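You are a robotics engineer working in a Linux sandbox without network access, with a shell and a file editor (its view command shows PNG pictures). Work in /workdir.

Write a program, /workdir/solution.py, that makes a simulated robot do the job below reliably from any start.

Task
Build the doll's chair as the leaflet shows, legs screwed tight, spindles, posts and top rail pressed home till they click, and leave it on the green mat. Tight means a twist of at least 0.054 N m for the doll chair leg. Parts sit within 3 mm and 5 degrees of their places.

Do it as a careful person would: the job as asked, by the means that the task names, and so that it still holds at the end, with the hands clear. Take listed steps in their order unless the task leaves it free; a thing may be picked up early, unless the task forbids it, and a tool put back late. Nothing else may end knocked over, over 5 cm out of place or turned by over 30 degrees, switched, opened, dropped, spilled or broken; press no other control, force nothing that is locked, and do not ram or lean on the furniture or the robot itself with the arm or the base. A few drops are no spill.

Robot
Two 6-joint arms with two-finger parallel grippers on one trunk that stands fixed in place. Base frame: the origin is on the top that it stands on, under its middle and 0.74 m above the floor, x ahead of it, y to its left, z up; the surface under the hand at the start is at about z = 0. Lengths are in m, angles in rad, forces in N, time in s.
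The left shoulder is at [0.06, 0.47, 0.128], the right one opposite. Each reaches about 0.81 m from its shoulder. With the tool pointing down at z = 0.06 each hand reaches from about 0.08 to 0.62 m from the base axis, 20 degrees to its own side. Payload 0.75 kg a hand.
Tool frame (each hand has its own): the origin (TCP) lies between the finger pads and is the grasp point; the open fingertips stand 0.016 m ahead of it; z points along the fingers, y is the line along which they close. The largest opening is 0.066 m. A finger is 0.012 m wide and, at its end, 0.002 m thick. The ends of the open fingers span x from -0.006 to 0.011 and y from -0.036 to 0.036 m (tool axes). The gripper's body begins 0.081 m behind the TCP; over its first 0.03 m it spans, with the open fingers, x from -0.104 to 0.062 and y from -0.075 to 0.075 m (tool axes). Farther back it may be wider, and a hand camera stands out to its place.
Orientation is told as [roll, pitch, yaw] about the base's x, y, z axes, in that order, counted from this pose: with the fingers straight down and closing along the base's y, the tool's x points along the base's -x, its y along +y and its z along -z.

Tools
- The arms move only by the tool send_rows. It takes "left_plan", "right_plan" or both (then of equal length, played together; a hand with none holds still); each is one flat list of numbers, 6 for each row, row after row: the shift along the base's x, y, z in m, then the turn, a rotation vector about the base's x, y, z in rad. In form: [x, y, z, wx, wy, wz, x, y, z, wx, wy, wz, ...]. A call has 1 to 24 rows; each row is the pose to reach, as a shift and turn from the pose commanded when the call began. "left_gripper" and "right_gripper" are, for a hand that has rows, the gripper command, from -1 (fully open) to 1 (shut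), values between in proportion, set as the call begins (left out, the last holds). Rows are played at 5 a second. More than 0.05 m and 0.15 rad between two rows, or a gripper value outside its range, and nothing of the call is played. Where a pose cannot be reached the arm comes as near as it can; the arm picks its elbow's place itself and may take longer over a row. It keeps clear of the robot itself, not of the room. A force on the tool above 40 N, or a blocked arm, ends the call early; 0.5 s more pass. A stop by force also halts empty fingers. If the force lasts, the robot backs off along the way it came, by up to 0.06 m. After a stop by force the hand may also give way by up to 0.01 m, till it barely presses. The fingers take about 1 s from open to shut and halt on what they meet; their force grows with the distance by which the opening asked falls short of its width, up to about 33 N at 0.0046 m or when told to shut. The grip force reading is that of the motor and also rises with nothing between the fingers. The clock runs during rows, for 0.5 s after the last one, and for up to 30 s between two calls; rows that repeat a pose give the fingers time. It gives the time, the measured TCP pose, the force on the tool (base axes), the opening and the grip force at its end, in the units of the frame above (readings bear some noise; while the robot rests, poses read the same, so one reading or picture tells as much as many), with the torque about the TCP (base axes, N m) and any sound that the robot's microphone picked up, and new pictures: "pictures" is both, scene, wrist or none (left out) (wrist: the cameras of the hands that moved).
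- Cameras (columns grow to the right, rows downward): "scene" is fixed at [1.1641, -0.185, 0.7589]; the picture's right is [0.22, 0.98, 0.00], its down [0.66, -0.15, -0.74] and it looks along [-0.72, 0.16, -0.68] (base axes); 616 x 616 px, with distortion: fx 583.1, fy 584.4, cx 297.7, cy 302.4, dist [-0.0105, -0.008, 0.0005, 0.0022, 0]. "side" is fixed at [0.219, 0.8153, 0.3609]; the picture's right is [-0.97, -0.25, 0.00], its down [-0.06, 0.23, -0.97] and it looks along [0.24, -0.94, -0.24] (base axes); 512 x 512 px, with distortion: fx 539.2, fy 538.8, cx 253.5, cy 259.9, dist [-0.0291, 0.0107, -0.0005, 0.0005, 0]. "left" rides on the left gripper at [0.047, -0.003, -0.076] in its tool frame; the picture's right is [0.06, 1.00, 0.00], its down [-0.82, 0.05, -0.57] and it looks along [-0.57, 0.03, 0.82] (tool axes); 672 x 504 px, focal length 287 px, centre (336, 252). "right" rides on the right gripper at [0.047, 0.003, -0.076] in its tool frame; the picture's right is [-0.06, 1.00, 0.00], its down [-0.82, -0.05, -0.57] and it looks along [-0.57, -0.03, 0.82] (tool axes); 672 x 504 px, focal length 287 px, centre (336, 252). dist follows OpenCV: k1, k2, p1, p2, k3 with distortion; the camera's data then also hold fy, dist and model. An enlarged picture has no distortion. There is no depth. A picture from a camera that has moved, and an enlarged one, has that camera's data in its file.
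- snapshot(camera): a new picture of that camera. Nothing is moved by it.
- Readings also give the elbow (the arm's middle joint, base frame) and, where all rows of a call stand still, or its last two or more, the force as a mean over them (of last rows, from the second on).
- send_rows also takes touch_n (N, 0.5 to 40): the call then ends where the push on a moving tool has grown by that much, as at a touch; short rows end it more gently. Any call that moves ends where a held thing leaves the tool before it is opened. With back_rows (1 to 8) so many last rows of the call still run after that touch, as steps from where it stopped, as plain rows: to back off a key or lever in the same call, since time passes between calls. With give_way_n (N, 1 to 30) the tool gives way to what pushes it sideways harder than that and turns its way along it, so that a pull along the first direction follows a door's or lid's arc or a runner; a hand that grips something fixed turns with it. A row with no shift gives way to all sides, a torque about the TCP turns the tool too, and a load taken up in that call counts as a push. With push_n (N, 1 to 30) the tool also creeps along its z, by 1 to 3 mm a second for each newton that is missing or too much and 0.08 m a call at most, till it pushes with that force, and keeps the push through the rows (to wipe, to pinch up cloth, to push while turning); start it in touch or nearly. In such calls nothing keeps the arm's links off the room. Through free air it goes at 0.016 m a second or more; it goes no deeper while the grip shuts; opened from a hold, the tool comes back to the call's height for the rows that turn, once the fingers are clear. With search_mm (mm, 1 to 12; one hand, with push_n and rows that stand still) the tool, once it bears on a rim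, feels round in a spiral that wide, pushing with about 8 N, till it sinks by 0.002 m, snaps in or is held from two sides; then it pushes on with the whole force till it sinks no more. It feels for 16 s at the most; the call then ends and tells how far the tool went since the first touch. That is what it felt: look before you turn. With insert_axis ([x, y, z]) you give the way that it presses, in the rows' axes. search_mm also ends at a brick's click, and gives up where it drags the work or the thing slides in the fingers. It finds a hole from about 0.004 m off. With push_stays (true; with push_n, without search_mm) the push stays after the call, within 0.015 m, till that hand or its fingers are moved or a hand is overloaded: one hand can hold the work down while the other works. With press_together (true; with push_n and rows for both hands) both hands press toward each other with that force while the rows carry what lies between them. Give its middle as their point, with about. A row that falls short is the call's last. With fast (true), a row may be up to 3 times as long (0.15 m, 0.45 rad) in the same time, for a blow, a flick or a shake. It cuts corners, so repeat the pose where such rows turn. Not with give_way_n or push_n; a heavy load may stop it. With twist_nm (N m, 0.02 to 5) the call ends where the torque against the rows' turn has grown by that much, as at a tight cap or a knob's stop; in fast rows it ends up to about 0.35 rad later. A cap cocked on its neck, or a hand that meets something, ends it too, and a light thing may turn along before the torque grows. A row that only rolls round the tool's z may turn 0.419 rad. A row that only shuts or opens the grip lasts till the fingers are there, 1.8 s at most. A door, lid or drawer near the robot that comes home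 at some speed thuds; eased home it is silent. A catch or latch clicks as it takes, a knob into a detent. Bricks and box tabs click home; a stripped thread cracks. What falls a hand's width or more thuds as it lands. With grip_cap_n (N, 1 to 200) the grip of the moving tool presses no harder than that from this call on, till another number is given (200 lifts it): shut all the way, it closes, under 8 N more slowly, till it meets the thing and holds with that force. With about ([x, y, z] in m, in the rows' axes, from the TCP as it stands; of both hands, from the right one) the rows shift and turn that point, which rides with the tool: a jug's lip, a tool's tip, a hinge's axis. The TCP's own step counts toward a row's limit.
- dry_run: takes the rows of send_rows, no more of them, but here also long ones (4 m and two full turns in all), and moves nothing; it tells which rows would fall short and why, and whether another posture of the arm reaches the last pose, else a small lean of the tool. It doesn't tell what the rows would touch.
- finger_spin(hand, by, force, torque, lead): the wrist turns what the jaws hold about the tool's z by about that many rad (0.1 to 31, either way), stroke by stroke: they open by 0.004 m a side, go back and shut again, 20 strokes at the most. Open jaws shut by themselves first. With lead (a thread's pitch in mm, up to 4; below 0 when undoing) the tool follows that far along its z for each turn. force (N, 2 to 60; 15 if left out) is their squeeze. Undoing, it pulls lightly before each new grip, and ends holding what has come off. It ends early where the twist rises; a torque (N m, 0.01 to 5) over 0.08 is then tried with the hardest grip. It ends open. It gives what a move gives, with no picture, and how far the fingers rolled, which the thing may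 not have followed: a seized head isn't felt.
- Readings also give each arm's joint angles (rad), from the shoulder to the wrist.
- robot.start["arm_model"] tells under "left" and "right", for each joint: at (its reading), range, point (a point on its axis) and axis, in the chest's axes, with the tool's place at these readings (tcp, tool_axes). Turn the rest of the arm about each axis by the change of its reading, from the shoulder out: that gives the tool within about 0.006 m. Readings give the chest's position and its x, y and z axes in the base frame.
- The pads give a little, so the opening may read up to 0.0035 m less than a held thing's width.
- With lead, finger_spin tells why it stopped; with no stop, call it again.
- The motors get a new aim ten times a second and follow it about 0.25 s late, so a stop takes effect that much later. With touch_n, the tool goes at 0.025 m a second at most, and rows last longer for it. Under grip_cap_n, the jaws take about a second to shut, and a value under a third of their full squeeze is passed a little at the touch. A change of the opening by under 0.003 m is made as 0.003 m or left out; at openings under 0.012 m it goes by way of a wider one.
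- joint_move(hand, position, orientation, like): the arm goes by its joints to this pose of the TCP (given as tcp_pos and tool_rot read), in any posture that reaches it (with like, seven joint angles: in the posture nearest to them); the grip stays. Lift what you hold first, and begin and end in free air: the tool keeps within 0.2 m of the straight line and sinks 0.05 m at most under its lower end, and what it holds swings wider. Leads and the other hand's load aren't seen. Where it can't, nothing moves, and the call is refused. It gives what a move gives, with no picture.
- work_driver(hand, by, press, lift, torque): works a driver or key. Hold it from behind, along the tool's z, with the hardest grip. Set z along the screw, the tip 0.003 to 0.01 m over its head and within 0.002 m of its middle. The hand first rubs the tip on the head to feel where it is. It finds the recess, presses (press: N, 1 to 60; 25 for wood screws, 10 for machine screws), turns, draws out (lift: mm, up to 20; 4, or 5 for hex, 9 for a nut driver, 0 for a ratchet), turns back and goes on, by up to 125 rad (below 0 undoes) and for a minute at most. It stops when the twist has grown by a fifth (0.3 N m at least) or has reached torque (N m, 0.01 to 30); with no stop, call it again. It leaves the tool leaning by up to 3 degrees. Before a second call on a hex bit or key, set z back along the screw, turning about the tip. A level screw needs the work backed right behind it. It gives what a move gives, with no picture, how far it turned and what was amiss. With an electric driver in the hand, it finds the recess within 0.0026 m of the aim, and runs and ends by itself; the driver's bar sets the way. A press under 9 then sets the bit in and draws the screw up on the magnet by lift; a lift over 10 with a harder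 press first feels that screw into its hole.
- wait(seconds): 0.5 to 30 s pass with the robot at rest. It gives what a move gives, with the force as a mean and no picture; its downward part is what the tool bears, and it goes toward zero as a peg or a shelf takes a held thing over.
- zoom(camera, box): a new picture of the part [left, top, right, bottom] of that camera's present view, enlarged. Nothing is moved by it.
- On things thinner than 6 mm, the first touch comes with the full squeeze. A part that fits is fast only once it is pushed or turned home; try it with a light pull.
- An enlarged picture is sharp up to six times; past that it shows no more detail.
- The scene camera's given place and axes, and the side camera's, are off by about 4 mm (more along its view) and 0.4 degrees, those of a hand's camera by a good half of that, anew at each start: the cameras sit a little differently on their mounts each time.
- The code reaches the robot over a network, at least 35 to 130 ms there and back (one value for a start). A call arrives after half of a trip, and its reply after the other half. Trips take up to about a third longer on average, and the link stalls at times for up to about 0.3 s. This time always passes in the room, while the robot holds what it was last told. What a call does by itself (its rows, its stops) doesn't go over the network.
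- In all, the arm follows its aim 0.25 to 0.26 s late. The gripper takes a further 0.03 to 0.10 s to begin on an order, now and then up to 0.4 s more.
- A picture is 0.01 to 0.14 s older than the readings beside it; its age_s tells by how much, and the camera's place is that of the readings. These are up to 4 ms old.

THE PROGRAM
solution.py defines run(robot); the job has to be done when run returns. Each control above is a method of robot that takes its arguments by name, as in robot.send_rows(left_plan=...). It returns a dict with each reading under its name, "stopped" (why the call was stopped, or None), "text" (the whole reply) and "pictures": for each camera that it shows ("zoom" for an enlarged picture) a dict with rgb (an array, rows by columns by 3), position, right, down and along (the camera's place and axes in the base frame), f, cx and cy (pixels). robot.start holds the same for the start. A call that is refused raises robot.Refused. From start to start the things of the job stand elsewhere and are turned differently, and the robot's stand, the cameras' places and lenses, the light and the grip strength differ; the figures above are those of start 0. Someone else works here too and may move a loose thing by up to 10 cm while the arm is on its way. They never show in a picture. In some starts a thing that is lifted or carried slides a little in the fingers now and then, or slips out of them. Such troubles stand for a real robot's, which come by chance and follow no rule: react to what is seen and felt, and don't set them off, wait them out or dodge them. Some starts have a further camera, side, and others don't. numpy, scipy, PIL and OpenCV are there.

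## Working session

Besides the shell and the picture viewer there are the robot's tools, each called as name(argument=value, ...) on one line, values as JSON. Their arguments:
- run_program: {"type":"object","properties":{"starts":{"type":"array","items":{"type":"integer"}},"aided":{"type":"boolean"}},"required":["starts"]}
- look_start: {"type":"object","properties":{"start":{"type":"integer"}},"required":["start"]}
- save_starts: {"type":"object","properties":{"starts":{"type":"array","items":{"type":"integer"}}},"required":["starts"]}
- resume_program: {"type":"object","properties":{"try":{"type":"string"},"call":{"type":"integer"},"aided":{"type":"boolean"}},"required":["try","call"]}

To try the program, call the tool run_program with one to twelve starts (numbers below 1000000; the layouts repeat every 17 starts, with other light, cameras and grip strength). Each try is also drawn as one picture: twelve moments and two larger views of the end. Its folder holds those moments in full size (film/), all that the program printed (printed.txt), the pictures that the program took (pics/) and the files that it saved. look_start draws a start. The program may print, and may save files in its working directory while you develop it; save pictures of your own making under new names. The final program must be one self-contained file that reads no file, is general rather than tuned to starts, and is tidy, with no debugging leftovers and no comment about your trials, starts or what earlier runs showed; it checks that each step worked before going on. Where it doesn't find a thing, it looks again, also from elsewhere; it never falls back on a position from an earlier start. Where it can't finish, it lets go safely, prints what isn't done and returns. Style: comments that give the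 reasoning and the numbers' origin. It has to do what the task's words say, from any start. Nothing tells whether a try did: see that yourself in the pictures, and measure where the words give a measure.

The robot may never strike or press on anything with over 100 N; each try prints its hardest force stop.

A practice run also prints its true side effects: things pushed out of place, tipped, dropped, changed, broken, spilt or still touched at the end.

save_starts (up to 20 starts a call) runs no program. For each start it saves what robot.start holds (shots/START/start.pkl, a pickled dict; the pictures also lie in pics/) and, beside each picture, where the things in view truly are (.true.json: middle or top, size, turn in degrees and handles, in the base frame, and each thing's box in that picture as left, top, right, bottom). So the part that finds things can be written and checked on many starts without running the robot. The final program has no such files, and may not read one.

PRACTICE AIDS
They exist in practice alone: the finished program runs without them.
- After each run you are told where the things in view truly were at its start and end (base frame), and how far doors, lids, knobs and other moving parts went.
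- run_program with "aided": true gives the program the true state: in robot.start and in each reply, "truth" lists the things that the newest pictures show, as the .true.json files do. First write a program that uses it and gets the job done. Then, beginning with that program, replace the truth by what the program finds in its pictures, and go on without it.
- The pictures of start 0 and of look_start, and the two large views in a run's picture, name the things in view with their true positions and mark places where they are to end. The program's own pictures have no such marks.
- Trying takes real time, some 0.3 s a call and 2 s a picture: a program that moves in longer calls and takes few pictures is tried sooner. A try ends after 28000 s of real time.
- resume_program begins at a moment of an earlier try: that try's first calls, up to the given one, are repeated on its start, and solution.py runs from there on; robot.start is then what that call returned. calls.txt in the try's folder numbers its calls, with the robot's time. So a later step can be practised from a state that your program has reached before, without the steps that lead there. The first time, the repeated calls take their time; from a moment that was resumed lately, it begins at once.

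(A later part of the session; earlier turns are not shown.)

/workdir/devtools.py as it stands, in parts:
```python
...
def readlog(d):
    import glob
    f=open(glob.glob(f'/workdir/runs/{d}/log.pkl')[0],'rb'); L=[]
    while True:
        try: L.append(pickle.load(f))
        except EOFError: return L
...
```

run_program(starts=[54,56,57,59,61,63,64,65,66,67,68,69], aided=true)

```text
start 54: the simulator could not run this start; take another

start 56: the program ran to its end; ended at 1097 s after 771 calls; force stops 0; side effects: none; picture: runs/044_start56/film.png
truly, at the start (base frame, m): green mat top [0.387, -0.087, 0.005], turned 32.0 degrees; doll chair seat middle [0.387, -0.087, 0.016], turned 32.0 degrees; doll chair leg middle [0.719, -0.229, 0.074], turned 131.0 degrees; doll chair leg middle [0.66, -0.161, 0.074], turned 131.0 degrees; doll chair leg middle [0.662, -0.278, 0.074], turned 131.0 degrees; doll chair leg middle [0.603, -0.21, 0.074], turned 131.0 degrees; corner post middle [0.237, 0.078, 0.069], turned 133.0 degrees; thin spindle middle [0.313, 0.128, 0.069], turned 133.0 degrees; thin spindle middle [0.279, 0.165, 0.069], turned 133.0 degrees; thin spindle middle [0.196, 0.122, 0.069], turned 133.0 degrees; thin spindle middle [0.245, 0.201, 0.069], turned 133.0 degrees; thin spindle middle [0.211, 0.238, 0.069], turned 133.0 degrees; corner post middle [0.155, 0.165, 0.069], turned 133.0 degrees; top rail middle [0.579, -0.316, 0.021], turned 108.0 degrees; leaflet middle [0.166, -0.22, 0.133], turned 135.0 degrees; green mat middle [0.387, -0.087, 0.003], turned 32.0 degrees
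truly, at the end (base frame, m): green mat top [0.388, -0.087, 0.005], turned 32.0 degrees; doll chair seat middle [0.451, -0.19, 0.023], turned -44.0 degrees; doll chair leg middle [0.456, -0.251, 0.098], turned 117.0 degrees; doll chair leg middle [0.522, -0.192, 0.097], turned -44.0 degrees; doll chair leg middle [0.439, -0.111, 0.088], turned -61.0 degrees; doll chair leg middle [0.382, -0.178, 0.089], turned 41.0 degrees; corner post middle [0.237, 0.078, 0.069], turned 133.0 degrees; thin spindle middle [0.313, 0.128, 0.069], turned 133.0 degrees; thin spindle middle [0.279, 0.165, 0.069], turned 133.0 degrees; thin spindle middle [0.196, 0.122, 0.069], turned 133.0 degrees; thin spindle middle [0.245, 0.201, 0.069], turned 133.0 degrees; thin spindle middle [0.211, 0.238, 0.069], turned 133.0 degrees; corner post middle [0.155, 0.165, 0.069], turned 133.0 degrees; top rail middle [0.546, -0.33, 0.021], turned 108.0 degrees; leg tray middle [0.592, -0.264, 0.008], turned 131.0 degrees; leaflet middle [0.166, -0.22, 0.133], turned 135.0 degrees
drops {11: 0.02, 12: 0.54} [0.235620342267017]
While standing the stool up: dropped on purpose
While putting the work down: the work does not hang as it should
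While putting the work down: the work does not hang as it should
While putting the work down: the work does not hang as it should
While putting the work down: the work does not hang as it should
While putting the work down: the work does not hang as it should
While putting the work down: the work does not hang as it should
While laying the load down: the work does not hang as it should
Not done: spindles to fit: 5; posts to fit: 2; rails to fit: 1; the finished chair was not seen standing on the mat

start 57: the program ran to its end; ended at 3470 s after 1918 calls; force stops 0; side effects: none; picture: runs/044_start57/film.png
truly, at the start (base frame, m): green mat top [0.444, -0.053, 0.005], turned 147.0 degrees; doll chair seat middle [0.444, -0.053, 0.016], turned 147.0 degrees; doll chair leg middle [0.73, -0.24, 0.074], turned 132.0 degrees; doll chair leg middle [0.67, -0.173, 0.074], turned 132.0 degrees; doll chair leg middle [0.674, -0.29, 0.074], turned 132.0 degrees; doll chair leg middle [0.614, -0.223, 0.074], turned 132.0 degrees; corner post middle [0.247, 0.076, 0.069], turned 134.0 degrees; thin spindle middle [0.322, 0.128, 0.069], turned 134.0 degrees; thin spindle middle [0.287, 0.164, 0.069], turned 134.0 degrees; thin spindle middle [0.205, 0.119, 0.069], turned 134.0 degrees; thin spindle middle [0.252, 0.199, 0.069], turned 134.0 degrees; thin spindle middle [0.217, 0.235, 0.069], turned 134.0 degrees; corner post middle [0.163, 0.162, 0.069], turned 134.0 degrees; top rail middle [0.578, -0.316, 0.021], turned 132.0 degrees; leaflet middle [0.19, -0.293, 0.133], turned 148.0 degrees; spindle tray middle [0.219, 0.133, 0.008], turned 134.0 degrees
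truly, at the end (base frame, m): doll chair seat middle [0.431, -0.035, 0.141], turned 28.0 degrees; doll chair leg middle [0.458, 0.025, 0.071], turned 137.0 degrees; doll chair leg middle [0.366, -0.023, 0.071], turned -60.0 degrees; doll chair leg middle [0.401, -0.104, 0.071], turned 69.0 degrees; doll chair leg middle [0.504, -0.05, 0.071], turned 43.0 degrees; corner post middle [0.247, 0.076, 0.069], turned 134.0 degrees; thin spindle middle [0.322, 0.128, 0.069], turned 134.0 degrees; thin spindle middle [0.287, 0.164, 0.069], turned 134.0 degrees; thin spindle middle [0.205, 0.119, 0.069], turned 134.0 degrees; thin spindle middle [0.252, 0.199, 0.069], turned 134.0 degrees; thin spindle middle [0.217, 0.235, 0.069], turned 134.0 degrees; corner post middle [0.163, 0.162, 0.069], turned 134.0 degrees; top rail middle [0.545, -0.327, 0.021], turned 131.0 degrees
drops {11: 0.47, 12: 0.39} []
While fitting a spindle: the spindle is not to be seen
While looking how things stand: the spindle is not to be seen
While looking how things stand: the spindle is not to be seen
While looking how things stand: the spindle is not to be seen
While looking how things stand: the spindle is not to be seen
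While looking how things stand: send_rows was refused: row 1 steps farther than a row can; nothing moved
While looking how things stand: send_rows was refused: row 1 steps farther than a row can; nothing moved
While freeing the hands: joint_move was refused: it found no way there; nothing moved
While clearing the hands: send_rows was refused: row 1 steps farther than a row can; nothing moved
Not done: spindles to fit: 5; posts to fit: 2; rails to fit: 1; the finished chair was not seen standing on the mat

start 59: the simulator could not run this start; take another

start 61: the program ran to its end; ended at 1323 s after 766 calls; force stops 0; side effects: none; picture: runs/044_start61/film.png
truly, at the start (base frame, m): green mat top [0.485, -0.085, 0.005], turned -157.0 degrees; doll chair seat middle [0.485, -0.085, 0.016], turned -157.0 degrees; doll chair leg middle [0.776, -0.278, 0.074], turned 145.0 degrees; doll chair leg middle [0.702, -0.227, 0.074], turned 145.0 degrees; doll chair leg middle [0.734, -0.34, 0.074], turned 145.0 degrees; doll chair leg middle [0.66, -0.288, 0.074], turned 145.0 degrees; corner post middle [0.293, 0.046, 0.069], turned 135.0 degrees; thin spindle middle [0.368, 0.099, 0.069], turned 135.0 degrees; thin spindle middle [0.332, 0.134, 0.069], turned 135.0 degrees; thin spindle middle [0.251, 0.088, 0.069], turned 135.0 degrees; thin spindle middle [0.297, 0.17, 0.069], turned 135.0 degrees; thin spindle middle [0.262, 0.205, 0.069], turned 135.0 degrees; corner post middle [0.209, 0.131, 0.069], turned 135.0 degrees; top rail middle [0.632, -0.381, 0.021], turned 122.0 degrees; spindle tray middle [0.265, 0.102, 0.008], turned 135.0 degrees; leaflet middle [0.225, -0.294, 0.133], turned 137.0 degrees
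truly, at the end (base frame, m): green mat top [0.485, -0.085, 0.005], turned -157.0 degrees; doll chair seat middle [0.486, -0.088, 0.016], turned -97.0 degrees; doll chair leg middle [0.744, -0.286, 0.074], turned 145.0 degrees; doll chair leg middle [0.67, -0.235, 0.074], turned 145.0 degrees; doll chair leg middle [0.526, -0.121, 0.036], turned -54.0 degrees; doll chair leg middle [0.527, -0.151, 0.086], turned -114.0 degrees; corner post middle [0.293, 0.046, 0.069], turned 135.0 degrees; thin spindle middle [0.368, 0.099, 0.069], turned 135.0 degrees; thin spindle middle [0.332, 0.134, 0.069], turned 135.0 degrees; thin spindle middle [0.251, 0.088, 0.069], turned 135.0 degrees; thin spindle middle [0.297, 0.17, 0.069], turned 135.0 degrees; thin spindle middle [0.262, 0.205, 0.069], turned 135.0 degrees; corner post middle [0.209, 0.131, 0.069], turned 135.0 degrees; top rail middle [0.6, -0.389, 0.021], turned 122.0 degrees; leaflet middle [0.225, -0.294, 0.133], turned 137.0 degrees; leg tray middle [0.658, -0.33, 0.008], turned 145.0 degrees
drops {2: 0.77, 9: 0.71, 12: 1.0} []
While fitting a leg: dropped on purpose
While looking how things stand: the leg is not to be seen
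While looking how things stand: the leg is not to be seen
While looking how things stand: send_rows was refused: row 8 steps farther than a row can; nothing moved
While freeing the hands: joint_move was refused: it found no way there; nothing moved
While freeing the hands: joint_move was refused: it found no way there; nothing moved
While freeing the hands: joint_move was refused: it found no way there; nothing moved
While freeing the hands: joint_move was refused: it found no way there; nothing moved
While freeing the hands: joint_move was refused: it found no way there; nothing moved
While freeing the hands: joint_move was refused: it found no way there; nothing moved
While freeing the hands: joint_move was refused: it found no way there; nothing moved
While clearing the hands: send_rows was refused: row 1 steps farther than a row can; nothing moved
Not done: legs to fit: 3; spindles to fit: 5; posts to fit: 2; rails to fit: 1; the finished chair was not seen standing on the mat

start 63: the program ran to its end; ended at 606 s after 345 calls; force stops 1, the hardest at 42 N; side effects: doll leg3 is still touched; doll seat is still touched; picture: runs/044_start63/film.png
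truly, at the start (base frame, m): green mat top [0.445, -0.085, 0.005], turned 39.0 degrees; doll chair seat middle [0.445, -0.085, 0.016], turned 39.0 degrees; doll chair leg middle [0.769, -0.245, 0.074], turned 142.0 degrees; doll chair leg middle [0.698, -0.19, 0.074], turned 142.0 degrees; doll chair leg middle [0.723, -0.304, 0.074], turned 142.0 degrees; doll chair leg middle [0.652, -0.249, 0.074], turned 142.0 degrees; corner post middle [0.238, 0.067, 0.069], turned 134.0 degrees; thin spindle middle [0.313, 0.119, 0.069], turned 134.0 degrees; thin spindle middle [0.278, 0.155, 0.069], turned 134.0 degrees; thin spindle middle [0.196, 0.11, 0.069], turned 134.0 degrees; thin spindle middle [0.243, 0.191, 0.069], turned 134.0 degrees; thin spindle middle [0.208, 0.227, 0.069], turned 134.0 degrees; corner post middle [0.154, 0.153, 0.069], turned 134.0 degrees; top rail middle [0.617, -0.371, 0.021], turned 142.0 degrees; leaflet middle [0.263, -0.336, 0.133], turned 136.0 degrees; spindle tray middle [0.21, 0.124, 0.008], turned 134.0 degrees
truly, at the end (base frame, m): green mat top [0.445, -0.085, 0.005], turned 39.0 degrees; doll chair seat middle [-0.343, 0.008, 0.046], turned -141.0 degrees; doll chair leg middle [0.737, -0.254, 0.074], turned 143.0 degrees; doll chair leg middle [0.665, -0.199, 0.074], turned 142.0 degrees; doll chair leg middle [0.691, -0.313, 0.074], turned 142.0 degrees; doll chair leg middle [-0.108, 0.127, 0.054], turned -50.0 degrees; corner post middle [0.238, 0.067, 0.069], turned 134.0 degrees; thin spindle middle [0.313, 0.119, 0.069], turned 134.0 degrees; thin spindle middle [0.278, 0.155, 0.069], turned 134.0 degrees; thin spindle middle [0.196, 0.11, 0.069], turned 134.0 degrees; thin spindle middle [0.243, 0.191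, 0.069], turned 134.0 degrees; thin spindle middle [0.208, 0.227, 0.069], turned 134.0 degrees; corner post middle [0.154, 0.153, 0.069], turned 134.0 degrees; top rail middle [0.586, -0.381, 0.021], turned 142.0 degrees; yellow t-shirt middle [-0.109, 0.226, 0.023], its own corners (two of the hem, then the upper outer ends) [[-0.185, 0.275, 0.002], [-0.178, 0.184, 0.015], [-0.135, 0.126, 0.008], [-0.062, 0.322, 0.001]], the middle of its top edge [-0.057, 0.126, 0.014], 24% lying open; folded red t-shirt middle [-0.32, 0.033, 0.01], turned -137.0 degrees
drops {4: 0.99, 6: 0.51, 12: 0.17} []
While fitting a leg: the seat is not where it was
While looking how things stand: the seat is not to be seen
While fitting a leg: the seat is not where it was
While fitting a leg: send_rows was refused: row 1 steps farther than a row can; nothing moved
While freeing the hands: joint_move was refused: it found no way there; nothing moved
While freeing the hands: joint_move was refused: it found no way there; nothing moved
While freeing the hands: joint_move was refused: it found no way there; nothing moved
While freeing the hands: joint_move was refused: it found no way there; nothing moved
While freeing the hands: joint_move was refused: it found no way there; nothing moved
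While freeing the hands: joint_move was refused: it found no way there; nothing moved
While freeing the hands: joint_move was refused: it found no way there; nothing moved
While laying the load down: no place to lay the leg down
While letting go: send_rows was refused: row 9 steps farther than a row can; nothing moved
While clearing the hands: the right arm stopped in row 6 (right hand): the force on the tool passed its limit at 42 N (the readings are from after the stop); the commanded pose is now the measured one
Not done: legs to fit: 4; spindles to fit: 5; posts to fit: 2; rails to fit: 1; the finished chair was not seen standing on the mat

start 64: the program ran to its end; ended at 1523 s after 1033 calls; force stops 2, the hardest at 44 N; side effects: doll spindle2 on the floor; child pile was pushed out of place; picture: runs/044_start64/film.png
truly, at the start (base frame, m): green mat top [0.498, -0.12, 0.005], turned 49.0 degrees; doll chair seat middle [0.498, -0.12, 0.016], turned 49.0 degrees; doll chair leg middle [0.772, -0.295, 0.074], turned 130.0 degrees; doll chair leg middle [0.714, -0.226, 0.074], turned 130.0 degrees; doll chair leg middle [0.714, -0.343, 0.074], turned 130.0 degrees; doll chair leg middle [0.656, -0.274, 0.074], turned 130.0 degrees; corner post middle [0.289, 0.05, 0.069], turned 140.0 degrees; thin spindle middle [0.358, 0.11, 0.069], turned 140.0 degrees; thin spindle middle [0.32, 0.142, 0.069], turned 140.0 degrees; thin spindle middle [0.243, 0.089, 0.069], turned 140.0 degrees; thin spindle middle [0.282, 0.174, 0.069], turned 140.0 degrees; thin spindle middle [0.243, 0.206, 0.069], turned 140.0 degrees; corner post middle [0.197, 0.128, 0.069], turned 140.0 degrees; top rail middle [0.597, -0.401, 0.021], turned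 141.0 degrees; leaflet middle [0.216, -0.296, 0.133], turned 133.0 degrees; spindle tray middle [0.256, 0.104, 0.008], turned 140.0 degrees
truly, at the end (base frame, m): green mat top [0.499, -0.12, 0.005], turned 49.0 degrees; doll chair seat middle [0.485, -0.1, 0.141], turned 36.0 degrees; doll chair leg middle [0.56, -0.104, 0.071], turned 36.0 degrees; doll chair leg middle [0.503, -0.037, 0.071], turned -166.0 degrees; doll chair leg middle [0.42, -0.099, 0.071], turned -33.0 degrees; doll chair leg middle [0.467, -0.173, 0.071], turned -14.0 degrees; corner post middle [0.289, 0.05, 0.069], turned 140.0 degrees; thin spindle middle [0.358, 0.11, 0.069], turned 140.0 degrees; thin spindle middle [0.221, 0.257, -0.735], turned 36.0 degrees; thin spindle middle [0.243, 0.089, 0.069], turned 140.0 degrees; thin spindle middle [0.424, -0.087, 0.205], turned 158.0 degrees; thin spindle middle [0.243, 0.206, 0.069], turned 140.0 degrees; corner post middle [0.197, 0.128, 0.069], turned 140.0 degrees; top rail middle [0.564, -0.41, 0.021], turned 142.0 degrees; folded blue t-shirt middle [-0.352, 0.021, 0.03], turned -127.0 degrees; folded red t-shirt middle [-0.342, 0.024, 0.01], turned -130.0 degrees
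drops {6: 0.52, 12: 0.86} [0.0845587020556684]
While standing the stool up: dropped on purpose
While fitting a spindle: dropped on purpose
While looking how things stand: the left arm stopped in row 7 (left hand): the force on the tool passed its limit at 44 N (the readings are from after the stop); the commanded pose is now the measured one
While looking how things stand: send_rows was refused: row 1 steps farther than a row can; nothing moved
While freeing the hands: joint_move was refused: it found no way there; nothing moved
While freeing the hands: joint_move was refused: it found no way there; nothing moved
While freeing the hands: joint_move was refused: it found no way there; nothing moved
While freeing the hands: joint_move was refused: it found no way there; nothing moved
While freeing the hands: joint_move was refused: it found no way there; nothing moved
While freeing the hands: joint_move was refused: it found no way there; nothing moved
While freeing the hands: joint_move was refused: it found no way there; nothing moved
While clearing the hands: send_rows was refused: row 1 steps farther than a row can; nothing moved
Not done: spindles to fit: 4; posts to fit: 2; rails to fit: 1; the finished chair was not seen standing on the mat

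start 65: the program ran to its end; ended at 2056 s after 1437 calls; force stops 0; side effects: none; picture: runs/044_start65/film.png
truly, at the start (base frame, m): green mat top [0.424, -0.069, 0.005], turned 136.0 degrees; doll chair seat middle [0.424, -0.069, 0.016], turned 136.0 degrees; doll chair leg middle [0.71, -0.213, 0.074], turned 144.0 degrees; doll chair leg middle [0.637, -0.161, 0.074], turned 144.0 degrees; doll chair leg middle [0.666, -0.274, 0.074], turned 144.0 degrees; doll chair leg middle [0.593, -0.221, 0.074], turned 144.0 degrees; corner post middle [0.254, 0.081, 0.069], turned 132.0 degrees; thin spindle middle [0.331, 0.131, 0.069], turned 132.0 degrees; thin spindle middle [0.297, 0.168, 0.069], turned 132.0 degrees; thin spindle middle [0.214, 0.125, 0.069], turned 132.0 degrees; thin spindle middle [0.263, 0.204, 0.069], turned 132.0 degrees; thin spindle middle [0.229, 0.241, 0.069], turned 132.0 degrees; corner post middle [0.173, 0.169, 0.069], turned 132.0 degrees; top rail middle [0.583, -0.309, 0.021], turned -25.0 degrees; leaflet middle [0.152, -0.264, 0.133], turned 144.0 degrees; spindle tray middle [0.229, 0.139, 0.008], turned 132.0 degrees
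truly, at the end (base frame, m): green mat top [0.421, -0.073, 0.005], turned 136.0 degrees; doll chair seat middle [0.41, -0.053, 0.141], turned 35.0 degrees; doll chair leg middle [0.485, -0.059, 0.071], turned -5.0 degrees; doll chair leg middle [0.344, -0.05, 0.071], turned -32.0 degrees; doll chair leg middle [0.429, 0.01, 0.071], turned 76.0 degrees; doll chair leg middle [0.39, -0.125, 0.071], turned 34.0 degrees; corner post middle [0.441, 0.014, 0.205], turned 153.0 degrees; thin spindle middle [0.348, -0.038, 0.205], turned 126.0 degrees; thin spindle middle [0.417, 0.01, 0.205], turned -161.0 degrees; thin spindle middle [0.397, 0.003, 0.205], turned 154.0 degrees; thin spindle middle [0.378, -0.008, 0.205], turned 128.0 degrees; thin spindle middle [0.362, -0.021, 0.205], turned 135.0 degrees; corner post middle [0.337, -0.06, 0.205], turned 106.0 degrees; top rail middle [0.385, -0.017, 0.273], turned 35.0 degrees; leaflet middle [0.152, -0.264, 0.133], turned 144.0 degrees; leg tray middle [0.624, -0.256, 0.008], turned 144.0 degrees
drops {2: 0.52, 7: 0.23} []
While fitting a leg: dropped on purpose
While fitting a spindle: dropped on purpose
While fitting a spindle: the fingers missed the spindle
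While fitting the top rail: the rail does not go into its hole
The chair is built and stands on the mat.

start 66: the program ran to its end; ended at 1945 s after 1321 calls; force stops 0; side effects: none; picture: runs/044_start66/film.png
truly, at the start (base frame, m): green mat top [0.414, -0.118, 0.005], turned 144.0 degrees; doll chair seat middle [0.414, -0.118, 0.016], turned 144.0 degrees; doll chair leg middle [0.772, -0.289, 0.074], turned 138.0 degrees; doll chair leg middle [0.706, -0.229, 0.074], turned 138.0 degrees; doll chair leg middle [0.722, -0.345, 0.074], turned 138.0 degrees; doll chair leg middle [0.655, -0.284, 0.074], turned 138.0 degrees; corner post middle [0.26, 0.044, 0.069], turned 129.0 degrees; thin spindle middle [0.34, 0.089, 0.069], turned 129.0 degrees; thin spindle middle [0.308, 0.128, 0.069], turned 129.0 degrees; thin spindle middle [0.222, 0.091, 0.069], turned 129.0 degrees; thin spindle middle [0.277, 0.167, 0.069], turned 129.0 degrees; thin spindle middle [0.245, 0.206, 0.069], turned 129.0 degrees; corner post middle [0.185, 0.137, 0.069], turned 129.0 degrees; top rail middle [0.629, -0.381, 0.021], turned 138.0 degrees; spindle tray middle [0.238, 0.103, 0.008], turned 129.0 degrees; leaflet middle [0.217, -0.324, 0.133], turned 141.0 degrees
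truly, at the end (base frame, m): green mat top [0.412, -0.12, 0.005], turned 144.0 degrees; doll chair seat middle [0.405, -0.098, 0.141], turned 38.0 degrees; doll chair leg middle [0.389, -0.172, 0.071], turned 7.0 degrees; doll chair leg middle [0.34, -0.099, 0.071], turned -32.0 degrees; doll chair leg middle [0.421, -0.035, 0.071], turned -154.0 degrees; doll chair leg middle [0.48, -0.1, 0.071], turned 36.0 degrees; corner post middle [0.433, -0.03, 0.205], turned 169.0 degrees; thin spindle middle [0.409, -0.035, 0.205], turned -16.0 degrees; thin spindle middle [0.371, -0.055, 0.205], turned 130.0 degrees; thin spindle middle [0.389, -0.044, 0.205], turned 130.0 degrees; thin spindle middle [0.356, -0.07, 0.205], turned 129.0 degrees; thin spindle middle [0.343, -0.087, 0.205], turned 130.0 degrees; corner post middle [0.332, -0.109, 0.205], turned -112.0 degrees; top rail middle [0.378, -0.064, 0.273], turned 38.0 degrees; leaflet middle [0.217, -0.324, 0.133], turned 141.0 degrees; leg tray middle [0.649, -0.33, 0.008], turned 138.0 degrees
drops {9: 0.69, 12: 0.47} []
While fitting a spindle: dropped on purpose
While fitting the top rail: dropped on purpose
The chair is built and stands on the mat.

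start 67: the program ran to its end; ended at 2228 s after 1450 calls; force stops 1, the hardest at 40 N; side effects: none; picture: runs/044_start67/film.png
truly, at the start (base frame, m): green mat top [0.439, -0.072, 0.005], turned 35.0 degrees; doll chair seat middle [0.439, -0.072, 0.016], turned 35.0 degrees; doll chair leg middle [0.737, -0.239, 0.074], turned 141.0 degrees; doll chair leg middle [0.667, -0.182, 0.074], turned 141.0 degrees; doll chair leg middle [0.69, -0.297, 0.074], turned 141.0 degrees; doll chair leg middle [0.62, -0.24, 0.074], turned 141.0 degrees; corner post middle [0.233, 0.07, 0.069], turned 132.0 degrees; thin spindle middle [0.309, 0.119, 0.069], turned 132.0 degrees; thin spindle middle [0.276, 0.156, 0.069], turned 132.0 degrees; thin spindle middle [0.192, 0.114, 0.069], turned 132.0 degrees; thin spindle middle [0.242, 0.193, 0.069], turned 132.0 degrees; thin spindle middle [0.208, 0.23, 0.069], turned 132.0 degrees; corner post middle [0.152, 0.158, 0.069], turned 132.0 degrees; top rail middle [0.599, -0.338, 0.021], turned 141.0 degrees; leaflet middle [0.29, -0.344, 0.133], turned 130.0 degrees; spindle tray middle [0.207, 0.128, 0.008], turned 132.0 degrees
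truly, at the end (base frame, m): green mat top [0.439, -0.072, 0.005], turned 35.0 degrees; doll chair seat middle [0.425, -0.052, 0.141], turned 27.0 degrees; doll chair leg middle [0.498, -0.069, 0.071], turned 43.0 degrees; doll chair leg middle [0.395, -0.121, 0.071], turned -13.0 degrees; doll chair leg middle [0.453, 0.007, 0.071], turned -101.0 degrees; doll chair leg middle [0.36, -0.04, 0.071], turned -61.0 degrees; corner post middle [0.279, 0.06, 0.07], turned 144.0 degrees; thin spindle middle [0.4, -0.003, 0.206], turned 136.0 degrees; thin spindle middle [0.382, -0.014, 0.205], turned 137.0 degrees; thin spindle middle [0.419, 0.004, 0.205], turned 146.0 degrees; thin spindle middle [0.366, -0.029, 0.205], turned 136.0 degrees; thin spindle middle [0.441, 0.009, 0.205], turned 151.0 degrees; corner post middle [0.181, 0.13, 0.069], turned 148.0 degrees; top rail middle [0.569, -0.348, 0.021], turned 141.0 degrees; folded red t-shirt middle [-0.32, 0.032, 0.01], turned -136.0 degrees; folded blue t-shirt middle [-0.328, 0.033, 0.03], turned -134.0 degrees
drops {2: 0.13, 8: 0.3, 12: 0.43} []
While fitting a leg: dropped on purpose
While fitting a spindle: dropped on purpose
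While fitting a post: the post is not where it was
While looking how things stand: the post is not to be seen
While looking how things stand: the left arm stopped in row 12 (left hand): the force on the tool passed its limit at 40 N (the readings are from after the stop); the commanded pose is now the measured one
While freeing the hands: send_rows was refused: row 1 steps farther than a row can; nothing moved
While freeing the hands: send_rows was refused: row 1 steps farther than a row can; nothing moved
While freeing the hands: send_rows was refused: row 1 steps farther than a row can; nothing moved
While freeing the hands: send_rows was refused: row 1 steps farther than a row can; nothing moved
While freeing the hands: send_rows was refused: row 1 steps farther than a row can; nothing moved
While freeing the hands: send_rows was refused: row 1 steps farther than a row can; nothing moved
While freeing the hands: send_rows was refused: row 1 steps farther than a row can; nothing moved
While clearing the hands: send_rows was refused: row 1 steps farther than a row can; nothing moved
Not done: posts to fit: 2; rails to fit: 1; the finished chair was not seen standing on the mat

start 68: the program ran to its end; ended at 1130 s after 791 calls; force stops 0; side effects: none; picture: runs/044_start68/film.png
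truly, at the start (base frame, m): green mat top [0.434, -0.086, 0.005], turned 139.0 degrees; doll chair seat middle [0.434, -0.086, 0.016], turned 139.0 degrees; doll chair leg middle [0.743, -0.251, 0.074], turned 139.0 degrees; doll chair leg middle [0.675, -0.192, 0.074], turned 139.0 degrees; doll chair leg middle [0.694, -0.308, 0.074], turned 139.0 degrees; doll chair leg middle [0.626, -0.249, 0.074], turned 139.0 degrees; corner post middle [0.261, 0.074, 0.069], turned 145.0 degrees; thin spindle middle [0.325, 0.139, 0.069], turned 145.0 degrees; thin spindle middle [0.284, 0.167, 0.069], turned 145.0 degrees; thin spindle middle [0.212, 0.108, 0.069], turned 145.0 degrees; thin spindle middle [0.243, 0.196, 0.069], turned 145.0 degrees; thin spindle middle [0.202, 0.225, 0.069], turned 145.0 degrees; corner post middle [0.163, 0.142, 0.069], turned 145.0 degrees; top rail middle [0.602, -0.345, 0.021], turned 139.0 degrees; leaflet middle [0.189, -0.297, 0.133], turned 144.0 degrees; spindle tray middle [0.223, 0.124, 0.008], turned 145.0 degrees
truly, at the end (base frame, m): green mat top [0.434, -0.086, 0.005], turned 138.0 degrees; doll chair seat middle [0.406, -0.03, 0.088], turned 5.0 degrees; doll chair leg middle [0.478, 0.017, 0.13], turned 108.0 degrees; doll chair leg middle [0.464, 0.016, 0.027], turned -83.0 degrees; doll chair leg middle [0.487, -0.07, 0.136], turned 100.0 degrees; doll chair leg middle [0.472, -0.072, 0.021], turned 12.0 degrees; corner post middle [0.261, 0.074, 0.069], turned 145.0 degrees; thin spindle middle [0.325, 0.139, 0.069], turned 145.0 degrees; thin spindle middle [0.284, 0.167, 0.069], turned 145.0 degrees; thin spindle middle [0.212, 0.108, 0.069], turned 145.0 degrees; thin spindle middle [0.243, 0.196, 0.069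], turned 145.0 degrees; thin spindle middle [0.202, 0.225, 0.069], turned 145.0 degrees; corner post middle [0.163, 0.142, 0.069], turned 145.0 degrees; top rail middle [0.567, -0.356, 0.021], turned 138.0 degrees; leaflet middle [0.189, -0.297, 0.133], turned 144.0 degrees; leg tray middle [0.619, -0.297, 0.008], turned 138.0 degrees
drops {2: 0.85, 9: 0.63} [0.692790273275998]
While fitting a leg: dropped on purpose
While standing the stool up: dropped on purpose
While putting the work down: the work does not hang as it should
While putting the work down: the work does not hang as it should
While putting the work down: the work does not hang as it should
While putting the work down: the work does not hang as it should
While putting the work down: the work does not hang as it should
While putting the work down: the work does not hang as it should
While laying the load down: the work does not hang as it should
Not done: spindles to fit: 5; posts to fit: 2; rails to fit: 1; the finished chair was not seen standing on the mat

start 69: the program ran to its end; ended at 2165 s after 1439 calls; force stops 0; side effects: doll post6 on the floor; picture: runs/044_start69/film.png
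truly, at the start (base frame, m): green mat top [0.386, -0.073, 0.005], turned -130.0 degrees; doll chair seat middle [0.386, -0.073, 0.016], turned -130.0 degrees; doll chair leg middle [0.732, -0.221, 0.074], turned 150.0 degrees; doll chair leg middle [0.654, -0.175, 0.074], turned 150.0 degrees; doll chair leg middle [0.694, -0.285, 0.074], turned 150.0 degrees; doll chair leg middle [0.616, -0.24, 0.074], turned 150.0 degrees; corner post middle [0.235, 0.073, 0.069], turned 129.0 degrees; thin spindle middle [0.315, 0.117, 0.069], turned 129.0 degrees; thin spindle middle [0.283, 0.156, 0.069], turned 129.0 degrees; thin spindle middle [0.197, 0.12, 0.069], turned 129.0 degrees; thin spindle middle [0.252, 0.195, 0.069], turned 129.0 degrees; thin spindle middle [0.221, 0.235, 0.069], turned 129.0 degrees; corner post middle [0.16, 0.167, 0.069], turned 129.0 degrees; top rail middle [0.61, -0.339, 0.021], turned 150.0 degrees; leaflet middle [0.174, -0.245, 0.133], turned 136.0 degrees; green mat middle [0.386, -0.073, 0.003], turned -130.0 degrees
truly, at the end (base frame, m): green mat top [0.385, -0.074, 0.005], turned -129.0 degrees; doll chair seat middle [0.375, -0.053, 0.141], turned 31.0 degrees; doll chair leg middle [0.35, -0.124, 0.071], turned 113.0 degrees; doll chair leg middle [0.31, -0.045, 0.071], turned -16.0 degrees; doll chair leg middle [0.4, 0.008, 0.071], turned 28.0 degrees; doll chair leg middle [0.45, -0.064, 0.071], turned 52.0 degrees; corner post middle [0.302, -0.054, 0.205], turned -130.0 degrees; thin spindle middle [0.347, -0.005, 0.205], turned 123.0 degrees; thin spindle middle [0.315, -0.034, 0.205], turned 122.0 degrees; thin spindle middle [0.388, 0.009, 0.205], turned 153.0 degrees; thin spindle middle [0.367, 0.004,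 0.205], turned 130.0 degrees; thin spindle middle [0.33, -0.018, 0.205], turned 131.0 degrees; corner post middle [0.583, 0.313, -0.733], turned 22.0 degrees; top rail middle [0.58, -0.35, 0.021], turned 150.0 degrees; yellow t-shirt middle [-0.109, 0.226, 0.023], its own corners (two of the hem, then the upper outer ends) [[-0.185, 0.275, 0.002], [-0.178, 0.183, 0.015], [-0.131, 0.124, 0.011], [-0.062, 0.322, 0.001]], the middle of its top edge [-0.056, 0.126, 0.014], 24% lying open; leaflet middle [0.174, -0.245, 0.133], turned 136.0 degrees
drops {4: 0.53, 11: 0.73, 12: 0.82} []
While fitting a leg: dropped on purpose
While fitting a post: dropped on purpose
While looking how things stand: the post is not to be seen
While looking how things stand: send_rows was refused: row 1 steps farther than a row can; nothing moved
While freeing the hands: send_rows was refused: row 1 steps farther than a row can; nothing moved
While freeing the hands: send_rows was refused: row 1 steps farther than a row can; nothing moved
While freeing the hands: send_rows was refused: row 1 steps farther than a row can; nothing moved
While freeing the hands: send_rows was refused: row 1 steps farther than a row can; nothing moved
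While freeing the hands: send_rows was refused: row 1 steps farther than a row can; nothing moved
While freeing the hands: send_rows was refused: row 1 steps farther than a row can; nothing moved
While freeing the hands: send_rows was refused: row 1 steps farther than a row can; nothing moved
While clearing the hands: send_rows was refused: row 1 steps farther than a row can; nothing moved
Not done: posts to fit: 1; rails to fit: 1; the finished chair was not seen standing on the mat
```

```bash
cd /workdir; cp old/solution_041.py solution.py; grep -n -m1 -B42 -A3 'TROUBLE' runs/044_start57/notes.txt | cut -c1-150 | awk 'NR<14 || NR>38'; echo; grep -n -m1 -B22 -A12 'TROUBLE' runs/044_start63/notes.txt | cut -c1-170
```

```text
262-[900 1345s] seek spindle scene [286.0, 163.8, 3091.7] [0.76]
263-[901 1345s] match spindle scene [27.8, -167.5, 0.5, -89.4, 85.5, -1758.8] [0.66]
264-[905 1358s] cross [6.3, -0.4, 4.9, 6.1, 92.0, 0.9] [0.78 0.05] ([0.252, 0.199, 0.069], 134.0, 0, [0.007, 0.131])
265-[905 1358s] seek spindle scene [168.5, 171.0, 0.0] [0.75]
266-[906 1358s] match spindle scene [-124.8, 8.7, -4.9, 144.1, -9.9, 3132.9] [0.59]
267-[910 1367s] cross [108.9, -7.6, -9.0, -128.9, 9.1, -3132.7] [0.76 0.02] ([0.252, 0.199, 0.069], 134.0, 0, [0.007, 0.131])
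268-[910 1367s] seek spindle scene [437.2, 69.9, -598.4] [0.68]
269-[911 1367s] match spindle scene [166.6, -93.6, -6.0, 106.1, -35.7, 2624.8] [0.33]
270-[916 1383s] seek spindle right [314.9, -38.5, 997.3] [0.73]
271-[917 1383s] match spindle right [41.6, -202.2, -6.0, -88.4, -44.9, -2065.7] [0.35]
272-[917 1383s] seek spindle right [368.7, 270.8, -2293.9] [0.66]
273-[918 1383s] match spindle right [90.0, 107.9, -6.0, 33.9, -78.6, 949.1] [0.61]
274-[923 1394s] cross [-16.5, -20.2, 19.9, 47.4, -38.8, -0.3] [0.68 0.07 0.07] ([0.287, 0.164, 0.069], 134.0, 0, [0.007, 0.131])
300-[971 1495s] seek spindle left [523.9, -168.1, 698.1] [0.47]
301-[972 1495s] match spindle left [248.2, -323.1, -27.5, -307.7, 203.7, -565.3] [0.29]
302-[972 1495s] seek spindle left [616.9, -86.9, -2293.9] [0.47]
303-[973 1495s] match spindle left [340.1, -242.9, -27.5, -264.0, -412.3, 2563.0] [0.28]
304:[974 1504s] !! TROUBLE the spindle is not to be seen ['<lambda>:2514', 'fit_upright:2298', 'fetch:1936', 'take_up:1914', 'check_tray:1497', 'locat
305-[977 1504s] == freeing the hands
306-[983 1513s] == looking how things stand
307-[986 1516s] match seat scene [-0.2, -0.1, 0.0, 0.0, 0.0, 1.0] [0.82]

35-[75 144s] tray 0.8 [122.5, 115.0, 25.0]
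36-[81 158s] rim 0.0059 [0.5, 0.8, -4.0]
37-[83 162s] drawn [-31.9, -10.8, 0.6] ([0.649, -0.294, 0.008], 142.0, 0, [0.0, 0.016])
38-[86 166s] match tray scene [-0.2, 1.4, 0.0, 0.0, 0.0, 8.0] [0.89]
39-[86 166s] match leg scene [0.1, 0.1, 0.0, 0.0, 0.0, 0.0] [0.92]
40-[86 166s] match leg scene [-0.1, 0.0, 0.0, 0.0, 0.0, 0.0] [0.87]
41-[86 166s] match leg scene [-0.0, -0.0, 0.0, 0.0, 0.0, 0.0] [0.89]
42-[86 166s] match leg scene [0.1, 0.0, 0.0, 0.0, 0.0, 0.0] [0.91]
43-[86 166s] match rail scene [0.1, 0.0, 0.0, 0.0, 0.0, -0.1] [0.86]
44-[86 166s] fetch leg right 0.96
45-[89 172s] pick leg [-1.1, -0.2, -0.3, 2.9, 8.7, -0.0] [0.7  0.78]
46-[91 176s] seize 0.0 [-0.1, 0.9, -1.6, -0.2, -2.1, 1.9] [-3.9 -1.8  0.7]
47-[93 180s] seized [-0.8, -1.7, -3.5, -5.1, 5.0, -5.9] 0.0165
48-[100 198s] work [0.1, 0.0, 0.0, 0.0, 0.0, -1.8] 0.65 0
49-[100 198s] discs 7 [-0.1, -0.1, 1.4]
50-[101 198s] held [-0.6, -0.2, 1.9, -2.9, -7.0, 0.0] [0.72 0.55 0.61]
51-[110 211s] above [0.1, 0.0, 3.0]
52-[112 214s] push 3 [-0.3, -0.5, -1.9, -1.4, 7.6, -4.7] [-2.7 -2.5  9.9]
53-[113 215s] push 6 [-0.3, -0.5, -1.8, -1.9, 8.3, -3.1] [-2.9 -4.8 10.8]
54-[114 216s] push 9 [-0.3, -0.4, -1.7, -4.3, 6.5, -3.0] [-2.5 -3.1 14.5]
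55-[116 218s] enter 0.3 [1.1, 1.1, -0.3]
56-[119 220s] work [-7.8, -13.8, 0.0, 0.0, 0.0, -3.4] 0.21 0.8
57:[119 220s] !! TROUBLE the seat is not where it was ['fit_leg:2112', 'enter:1791', 'inspect:1761']
58-[122 220s] == freeing the hands
59-[127 228s] == looking how things stand
60-[131 242s] match seat scene [-10.9, 5.7, 0.0, 0.0, 0.0, 0.1] [0.26]
61-[132 242s] seek seat scene [494.4, -74.1, 2241.9] [0.37]
62-[133 242s] match seat scene [49.3, 11.8, 0.0, 357.2, 3121.2, 0.0] [0.33]
63-[133 242s] seek seat scene [494.4, -74.1, -900.1] [0.37]
64-[134 242s] match seat scene [49.3, 11.8, 0.0, 0.0, 0.0, -1570.3] [0.33]
65-[134 242s] seek seat scene [492.6, -91.2, 672.4] [0.36]
66-[135 242s] match seat scene [47.4, -5.3, 0.0, 2459.0, 1955.2, -0.0] [0.33]
67-[138 250s] seek seat left [406.2, -71.1, 667.1] [0.36]
68-[139 250s] match seat left [-38.8, 12.7, 0.0, 0.0, 0.0, 0.5] [0.33]
69-[139 250s] seek seat left [404.3, -88.0, -900.3] [0.36]
```

```bash
cd /workdir; ls runs/044_start63/*.jpg | head -12; grep -n -A14 '== fitting a spindle' runs/044_start57/notes.txt | head -16| cut -c1-150; rm -f view/a.png; python3 - <<'EOF'
import cv2,glob
f=sorted(glob.glob('/workdir/runs/044_start63/k*_trouble.jpg'))[0]; a=cv2.imread(f); print(f,a.shape)
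cv2.imwrite('/workdir/view/a.png',cv2.resize(a,None,fx=.75,fy=.75,interpolation=cv2.INTER_AREA))
EOF
```

```text
runs/044_start63/k0008_seek.jpg
runs/044_start63/k0010_seek.jpg
runs/044_start63/k0012_seek.jpg
runs/044_start63/k0014_seek.jpg
runs/044_start63/k0016_seek.jpg
runs/044_start63/k0018_seek.jpg
runs/044_start63/k0089_pick.jpg
runs/044_start63/k0101_inspect.jpg
runs/044_start63/k0122_trouble.jpg
runs/044_start63/k0186_trouble.jpg
runs/044_start63/k0225_seek.jpg
runs/044_start63/k0242_trouble.jpg
208:[797 1144s] == fitting a spindle
209-[798 1144s] match tray scene [-0.0, -0.0, 0.0, 0.0, 0.0, -0.5] [0.84]
210-[798 1144s] match spindle scene [0.0, 0.0, 0.0, 0.0, 0.0, 0.0] [0.]
211-[799 1144s] match spindle scene [0.0, 0.0, 0.0, 0.0, 0.0, 0.0] [0.]
212-[800 1144s] seek spindle scene [490.0, 36.7, -598.4] [0.73]
213-[801 1144s] match spindle scene [211.8, -124.6, -1.6, -1632.4, 1347.2, -2103.4] [0.32]
214-[801 1144s] seek spindle scene [561.7, -9.2, 2593.1] [0.72]
215-[802 1144s] match spindle scene [285.8, -171.8, -1.6, -993.9, -1220.2, 185.3] [0.33]
216-[802 1144s] seek spindle scene [459.3, 56.2, -598.4] [0.71]
217-[803 1144s] match spindle scene [173.6, -111.5, -1.6, -1637.0, 1332.1, -2095.7] [0.29]
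218-[806 1154s] seek spindle right [281.9, 174.2, 1496.0] [0.76]
219-[807 1154s] match spindle right [0.4, 12.2, 13.4, -1505.6, -563.4, -642.5] [0.55]
220-[812 1164s] cross [-1.4, -26.4, 21.3, 109.1, -5.8, -1.8] [0.65 0.06 0.08] ([0.252, 0.199, 0.069], 134.0, 0, [0.007, 0.131])
221-[812 1164s] seek spindle right [290.1, 319.5, -1695.5] [0.75]
222-[813 1164s] match spindle right [9.6, 172.4, -36.3, -10.4, -170.5, 3123.1] [0.49]
/workdir/runs/044_start63/k0122_trouble.jpg (616, 1960, 3)
```

View /workdir/view/a.png

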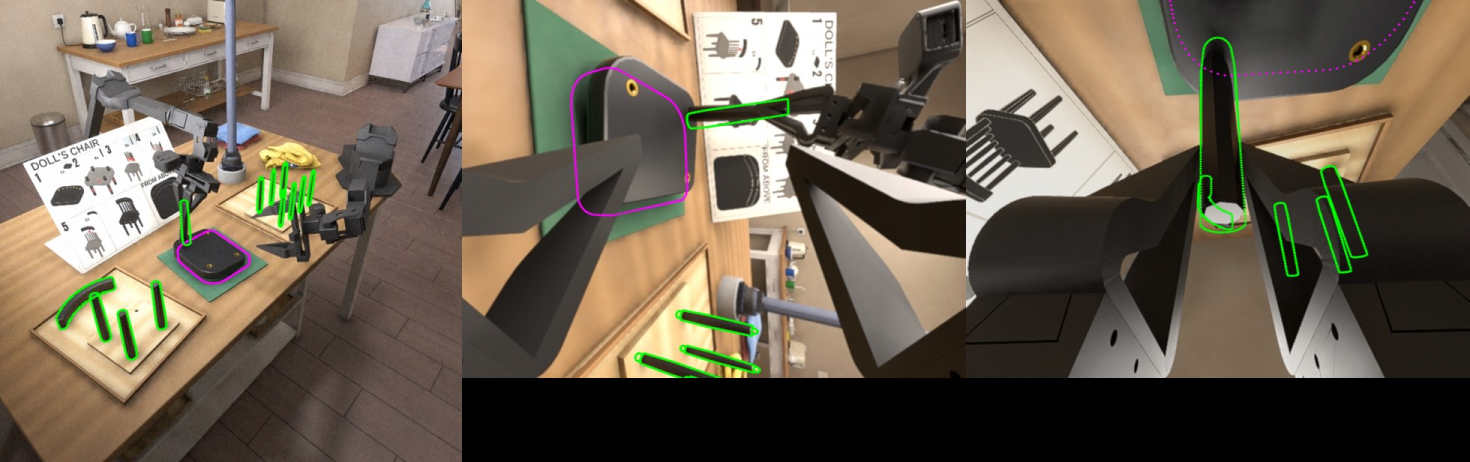

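```bash
cd /workdir; rm -f view/a.png; python3 - <<'EOF'
import cv2,glob
a=cv2.imread('/workdir/runs/044_start63/k0101_inspect.jpg'); print(a.shape)
cv2.imwrite('/workdir/view/a.png',cv2.resize(a,None,fx=.8,fy=.8,interpolation=cv2.INTER_AREA))
from devtools import *
L=readlog('044_start63')
for i in range(108,120):
    r=L[i][2]; print(i,L[i][0],r.get('right_tcp_pos'),r.get('right_gripper_width'),r.get('right_contact_force'),r.get('heard'),[ (t['centre'],t.get('tilt'),t['foot_top_z']) for t in r.get('truth') or [] if 'seat' in t['name'] or ('chair leg' in t['name'] and t['centre'][0]<.55)])
for i in (99,100,101):
    r=L[i][2]; print(i,r.get('right_tcp_pos'),[ (t['centre'],t.get('tilt'),t['foot_top_z']) for t in r.get('truth') or [] if 'seat' in t['name'] or ('chair leg' in t['name'] and t['centre'][0]<.55)])
EOF
grep -h ' enter ' runs/04[0-4]_*/notes.txt | awk '{print $4}' | sort -n | awk '{printf "%s ",$1}' | fold -w 200 | head -8
```

```text
(616, 1960, 3)
108 send_rows [0.4302, -0.1475, 0.1447] 0.0165 [2.5, 3.3, -1.4] None [([0.445, -0.085, 0.016], 180, [0.005, 0.027]), ([0.428, -0.151, 0.095], 180, [0.029, 0.161])]
109 send_rows [0.43, -0.1474, 0.1439] 0.0165 [3.3, 4.4, -2.1] None [([0.445, -0.085, 0.016], 180, [0.005, 0.027]), ([0.428, -0.15, 0.094], 180, [0.028, 0.16])]
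110 send_rows [0.4305, -0.1469, 0.144] 0.0165 [2.5, 1.5, -1.0] None [([0.445, -0.085, 0.016], 180, [0.005, 0.027]), ([0.429, -0.15, 0.094], 180, [0.028, 0.16])]
111 send_rows [0.4311, -0.1458, 0.1388] 0.0165 [0.4, 3.5, 11.7] None [([0.445, -0.085, 0.016], 180, [0.005, 0.027]), ([0.429, -0.149, 0.089], 180, [0.023, 0.155])]
112 send_rows [0.4311, -0.1458, 0.1389] 0.0165 [-2.7, -2.5, 9.9] None [([0.445, -0.085, 0.016], 180, [0.005, 0.027]), ([0.429, -0.149, 0.089], 180, [0.023, 0.155])]
113 send_rows [0.4311, -0.1458, 0.1388] 0.0165 [-2.9, -4.8, 10.8] None [([0.445, -0.085, 0.016], 180, [0.005, 0.027]), ([0.429, -0.149, 0.089], 180, [0.023, 0.155])]
114 send_rows [0.4311, -0.1459, 0.1387] 0.0165 [-2.5, -3.1, 14.5] None [([0.445, -0.085, 0.016], 180, [0.005, 0.027]), ([0.429, -0.149, 0.089], 180, [0.023, 0.155])]
115 send_rows [0.4312, -0.1459, 0.1388] 0.0165 [-2.8, -2.7, 4.5] None [([0.445, -0.085, 0.016], 180, [0.005, 0.027]), ([0.429, -0.149, 0.089], 180, [0.023, 0.155])]
116 send_rows [0.4314, -0.1457, 0.1407] 0.0165 [-6.2, -7.7, -4.5] None [([0.445, -0.086, 0.017], 179, [0.005, 0.029]), ([0.43, -0.149, 0.091], 179, [0.025, 0.157])]
117 send_rows [0.4306, -0.1453, 0.1584] 0.0165 [-1.3, -1.4, -5.9] None [([0.448, -0.096, 0.03], 173, [0.007, 0.052]), ([0.43, -0.152, 0.109], 173, [0.042, 0.176])]
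118 zoom None None None None [([0.448, -0.096, 0.03], 173, [0.007, 0.052]), ([0.43, -0.151, 0.109], 173, [0.042, 0.176])]
119 zoom None None None None [([0.448, -0.096, 0.03], 173, [0.007, 0.052]), ([0.43, -0.151, 0.109], 173, [0.042, 0.176])]
99 None [([0.445, -0.085, 0.016], 180, [0.005, 0.027]), ([0.428, -0.149, 0.129], 179, [0.062, 0.195])]
100 None [([0.445, -0.085, 0.016], 180, [0.005, 0.027]), ([0.428, -0.149, 0.129], 179, [0.062, 0.195])]
101 None [([0.445, -0.085, 0.016], 180, [0.005, 0.027]), ([0.428, -0.149, 0.129], 179, [0.063, 0.195])]
-2.2 -1.4 -1.0 -1.0 -0.8 -0.8 -0.7 -0.7 -0.6 -0.6 -0.6 -0.6 -0.5 -0.4 -0.4 -0.4 -0.4 -0.3 -0.3 -0.3 -0.3 -0.3 -0.2 -0.1 -0.1 -0.1 -0.1 -0.1 -0.1 -0.1 -0.1 -0.1 -0.1 -0.1 -0.0 -0.0 -0.0 0.0 0.0 0.0 0.1
 0.1 0.1 0.1 0.1 0.1 0.1 0.2 0.2 0.2 0.2 0.2 0.2 0.2 0.2 0.2 0.2 0.2 0.2 0.3 0.3 0.3 0.3 0.3 0.3 0.3 0.3 0.3 0.3 0.3 0.3 0.3 0.3 0.4 0.4 0.4 0.4 0.4 0.4 0.4 0.4 0.4 0.5 0.5 0.5 0.5 0.5 0.5 0.5 0.5 0.5
 0.6 0.6 0.6 0.6 0.6 0.6 0.6 0.6 0.6 0.6 0.6 0.6 0.6 0.6 0.6 0.7 0.7 0.7 0.7 0.7 0.7 0.7 0.7 0.7 0.8 0.8 0.8 0.8 0.8 0.8 0.8 0.8 0.8 0.9 0.9 0.9 0.9 0.9 0.9 0.9 0.9 0.9 0.9 0.9 1.0 1.0 1.0 1.0 1.0 1.0
 1.0 1.0 1.1 1.1 1.1 1.1 1.1 1.1 1.2 1.2 1.2 1.2 1.2 1.2 1.3 1.3 1.3 1.3 1.3 1.3 1.4 1.4 1.4 1.5 1.6 1.6 1.7 1.7 1.7 1.9 1.9 1.9 1.9 2.0 2.1 2.1 2.1 2.1 2.2 2.2 2.3 2.3 2.3 2.4 2.4 2.4 2.5 2.5 2.5 2.6
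 2.8 2.8 2.9 2.9 3.0 3.1 3.1 3.1 3.1 3.2 3.3 3.3 3.4 3.4 3.4 3.4 3.4 3.5 3.5 3.5 3.5 3.5 3.6 3.6 3.6 3.6 3.7 3.7 3.7 3.7 3.7 3.7 3.7 3.7 3.7 3.7 3.8 3.8 3.8 3.8 3.8 3.8 3.8 3.8 3.8 3.9 3.9 3.9 3.9 3.9
 3.9 4.0 4.0 4.0 4.0 4.0 4.0 4.0 4.0 4.0 4.1 4.1 4.1 4.1 4.1 4.1 4.1 4.1 4.1 4.1 4.2 4.2 4.2 4.2 4.2 4.2 4.2 4.2 4.2 4.2 4.2 4.2 4.2 4.2 4.2 4.3 4.3 4.3 4.3 4.3 4.3 4.4 4.4 4.4 4.4 4.4 4.4 4.4 4.5 4.5
 4.5 4.5 4.5 4.6 4.6 4.6 4.6 4.6 4.6 4.6 4.6 4.7 4.7 4.7 4.7 4.7 4.7 4.7 4.7 4.9 4.9 4.9 4.9 5.0 5.1 5.1 5.1 5.2 5.3 5.3 5.4 5.5 5.5 5.5 5.5 5.6 5.7 6.0 6.2 6.4 6.9 6.9 6.9 7.1 7.4 
```

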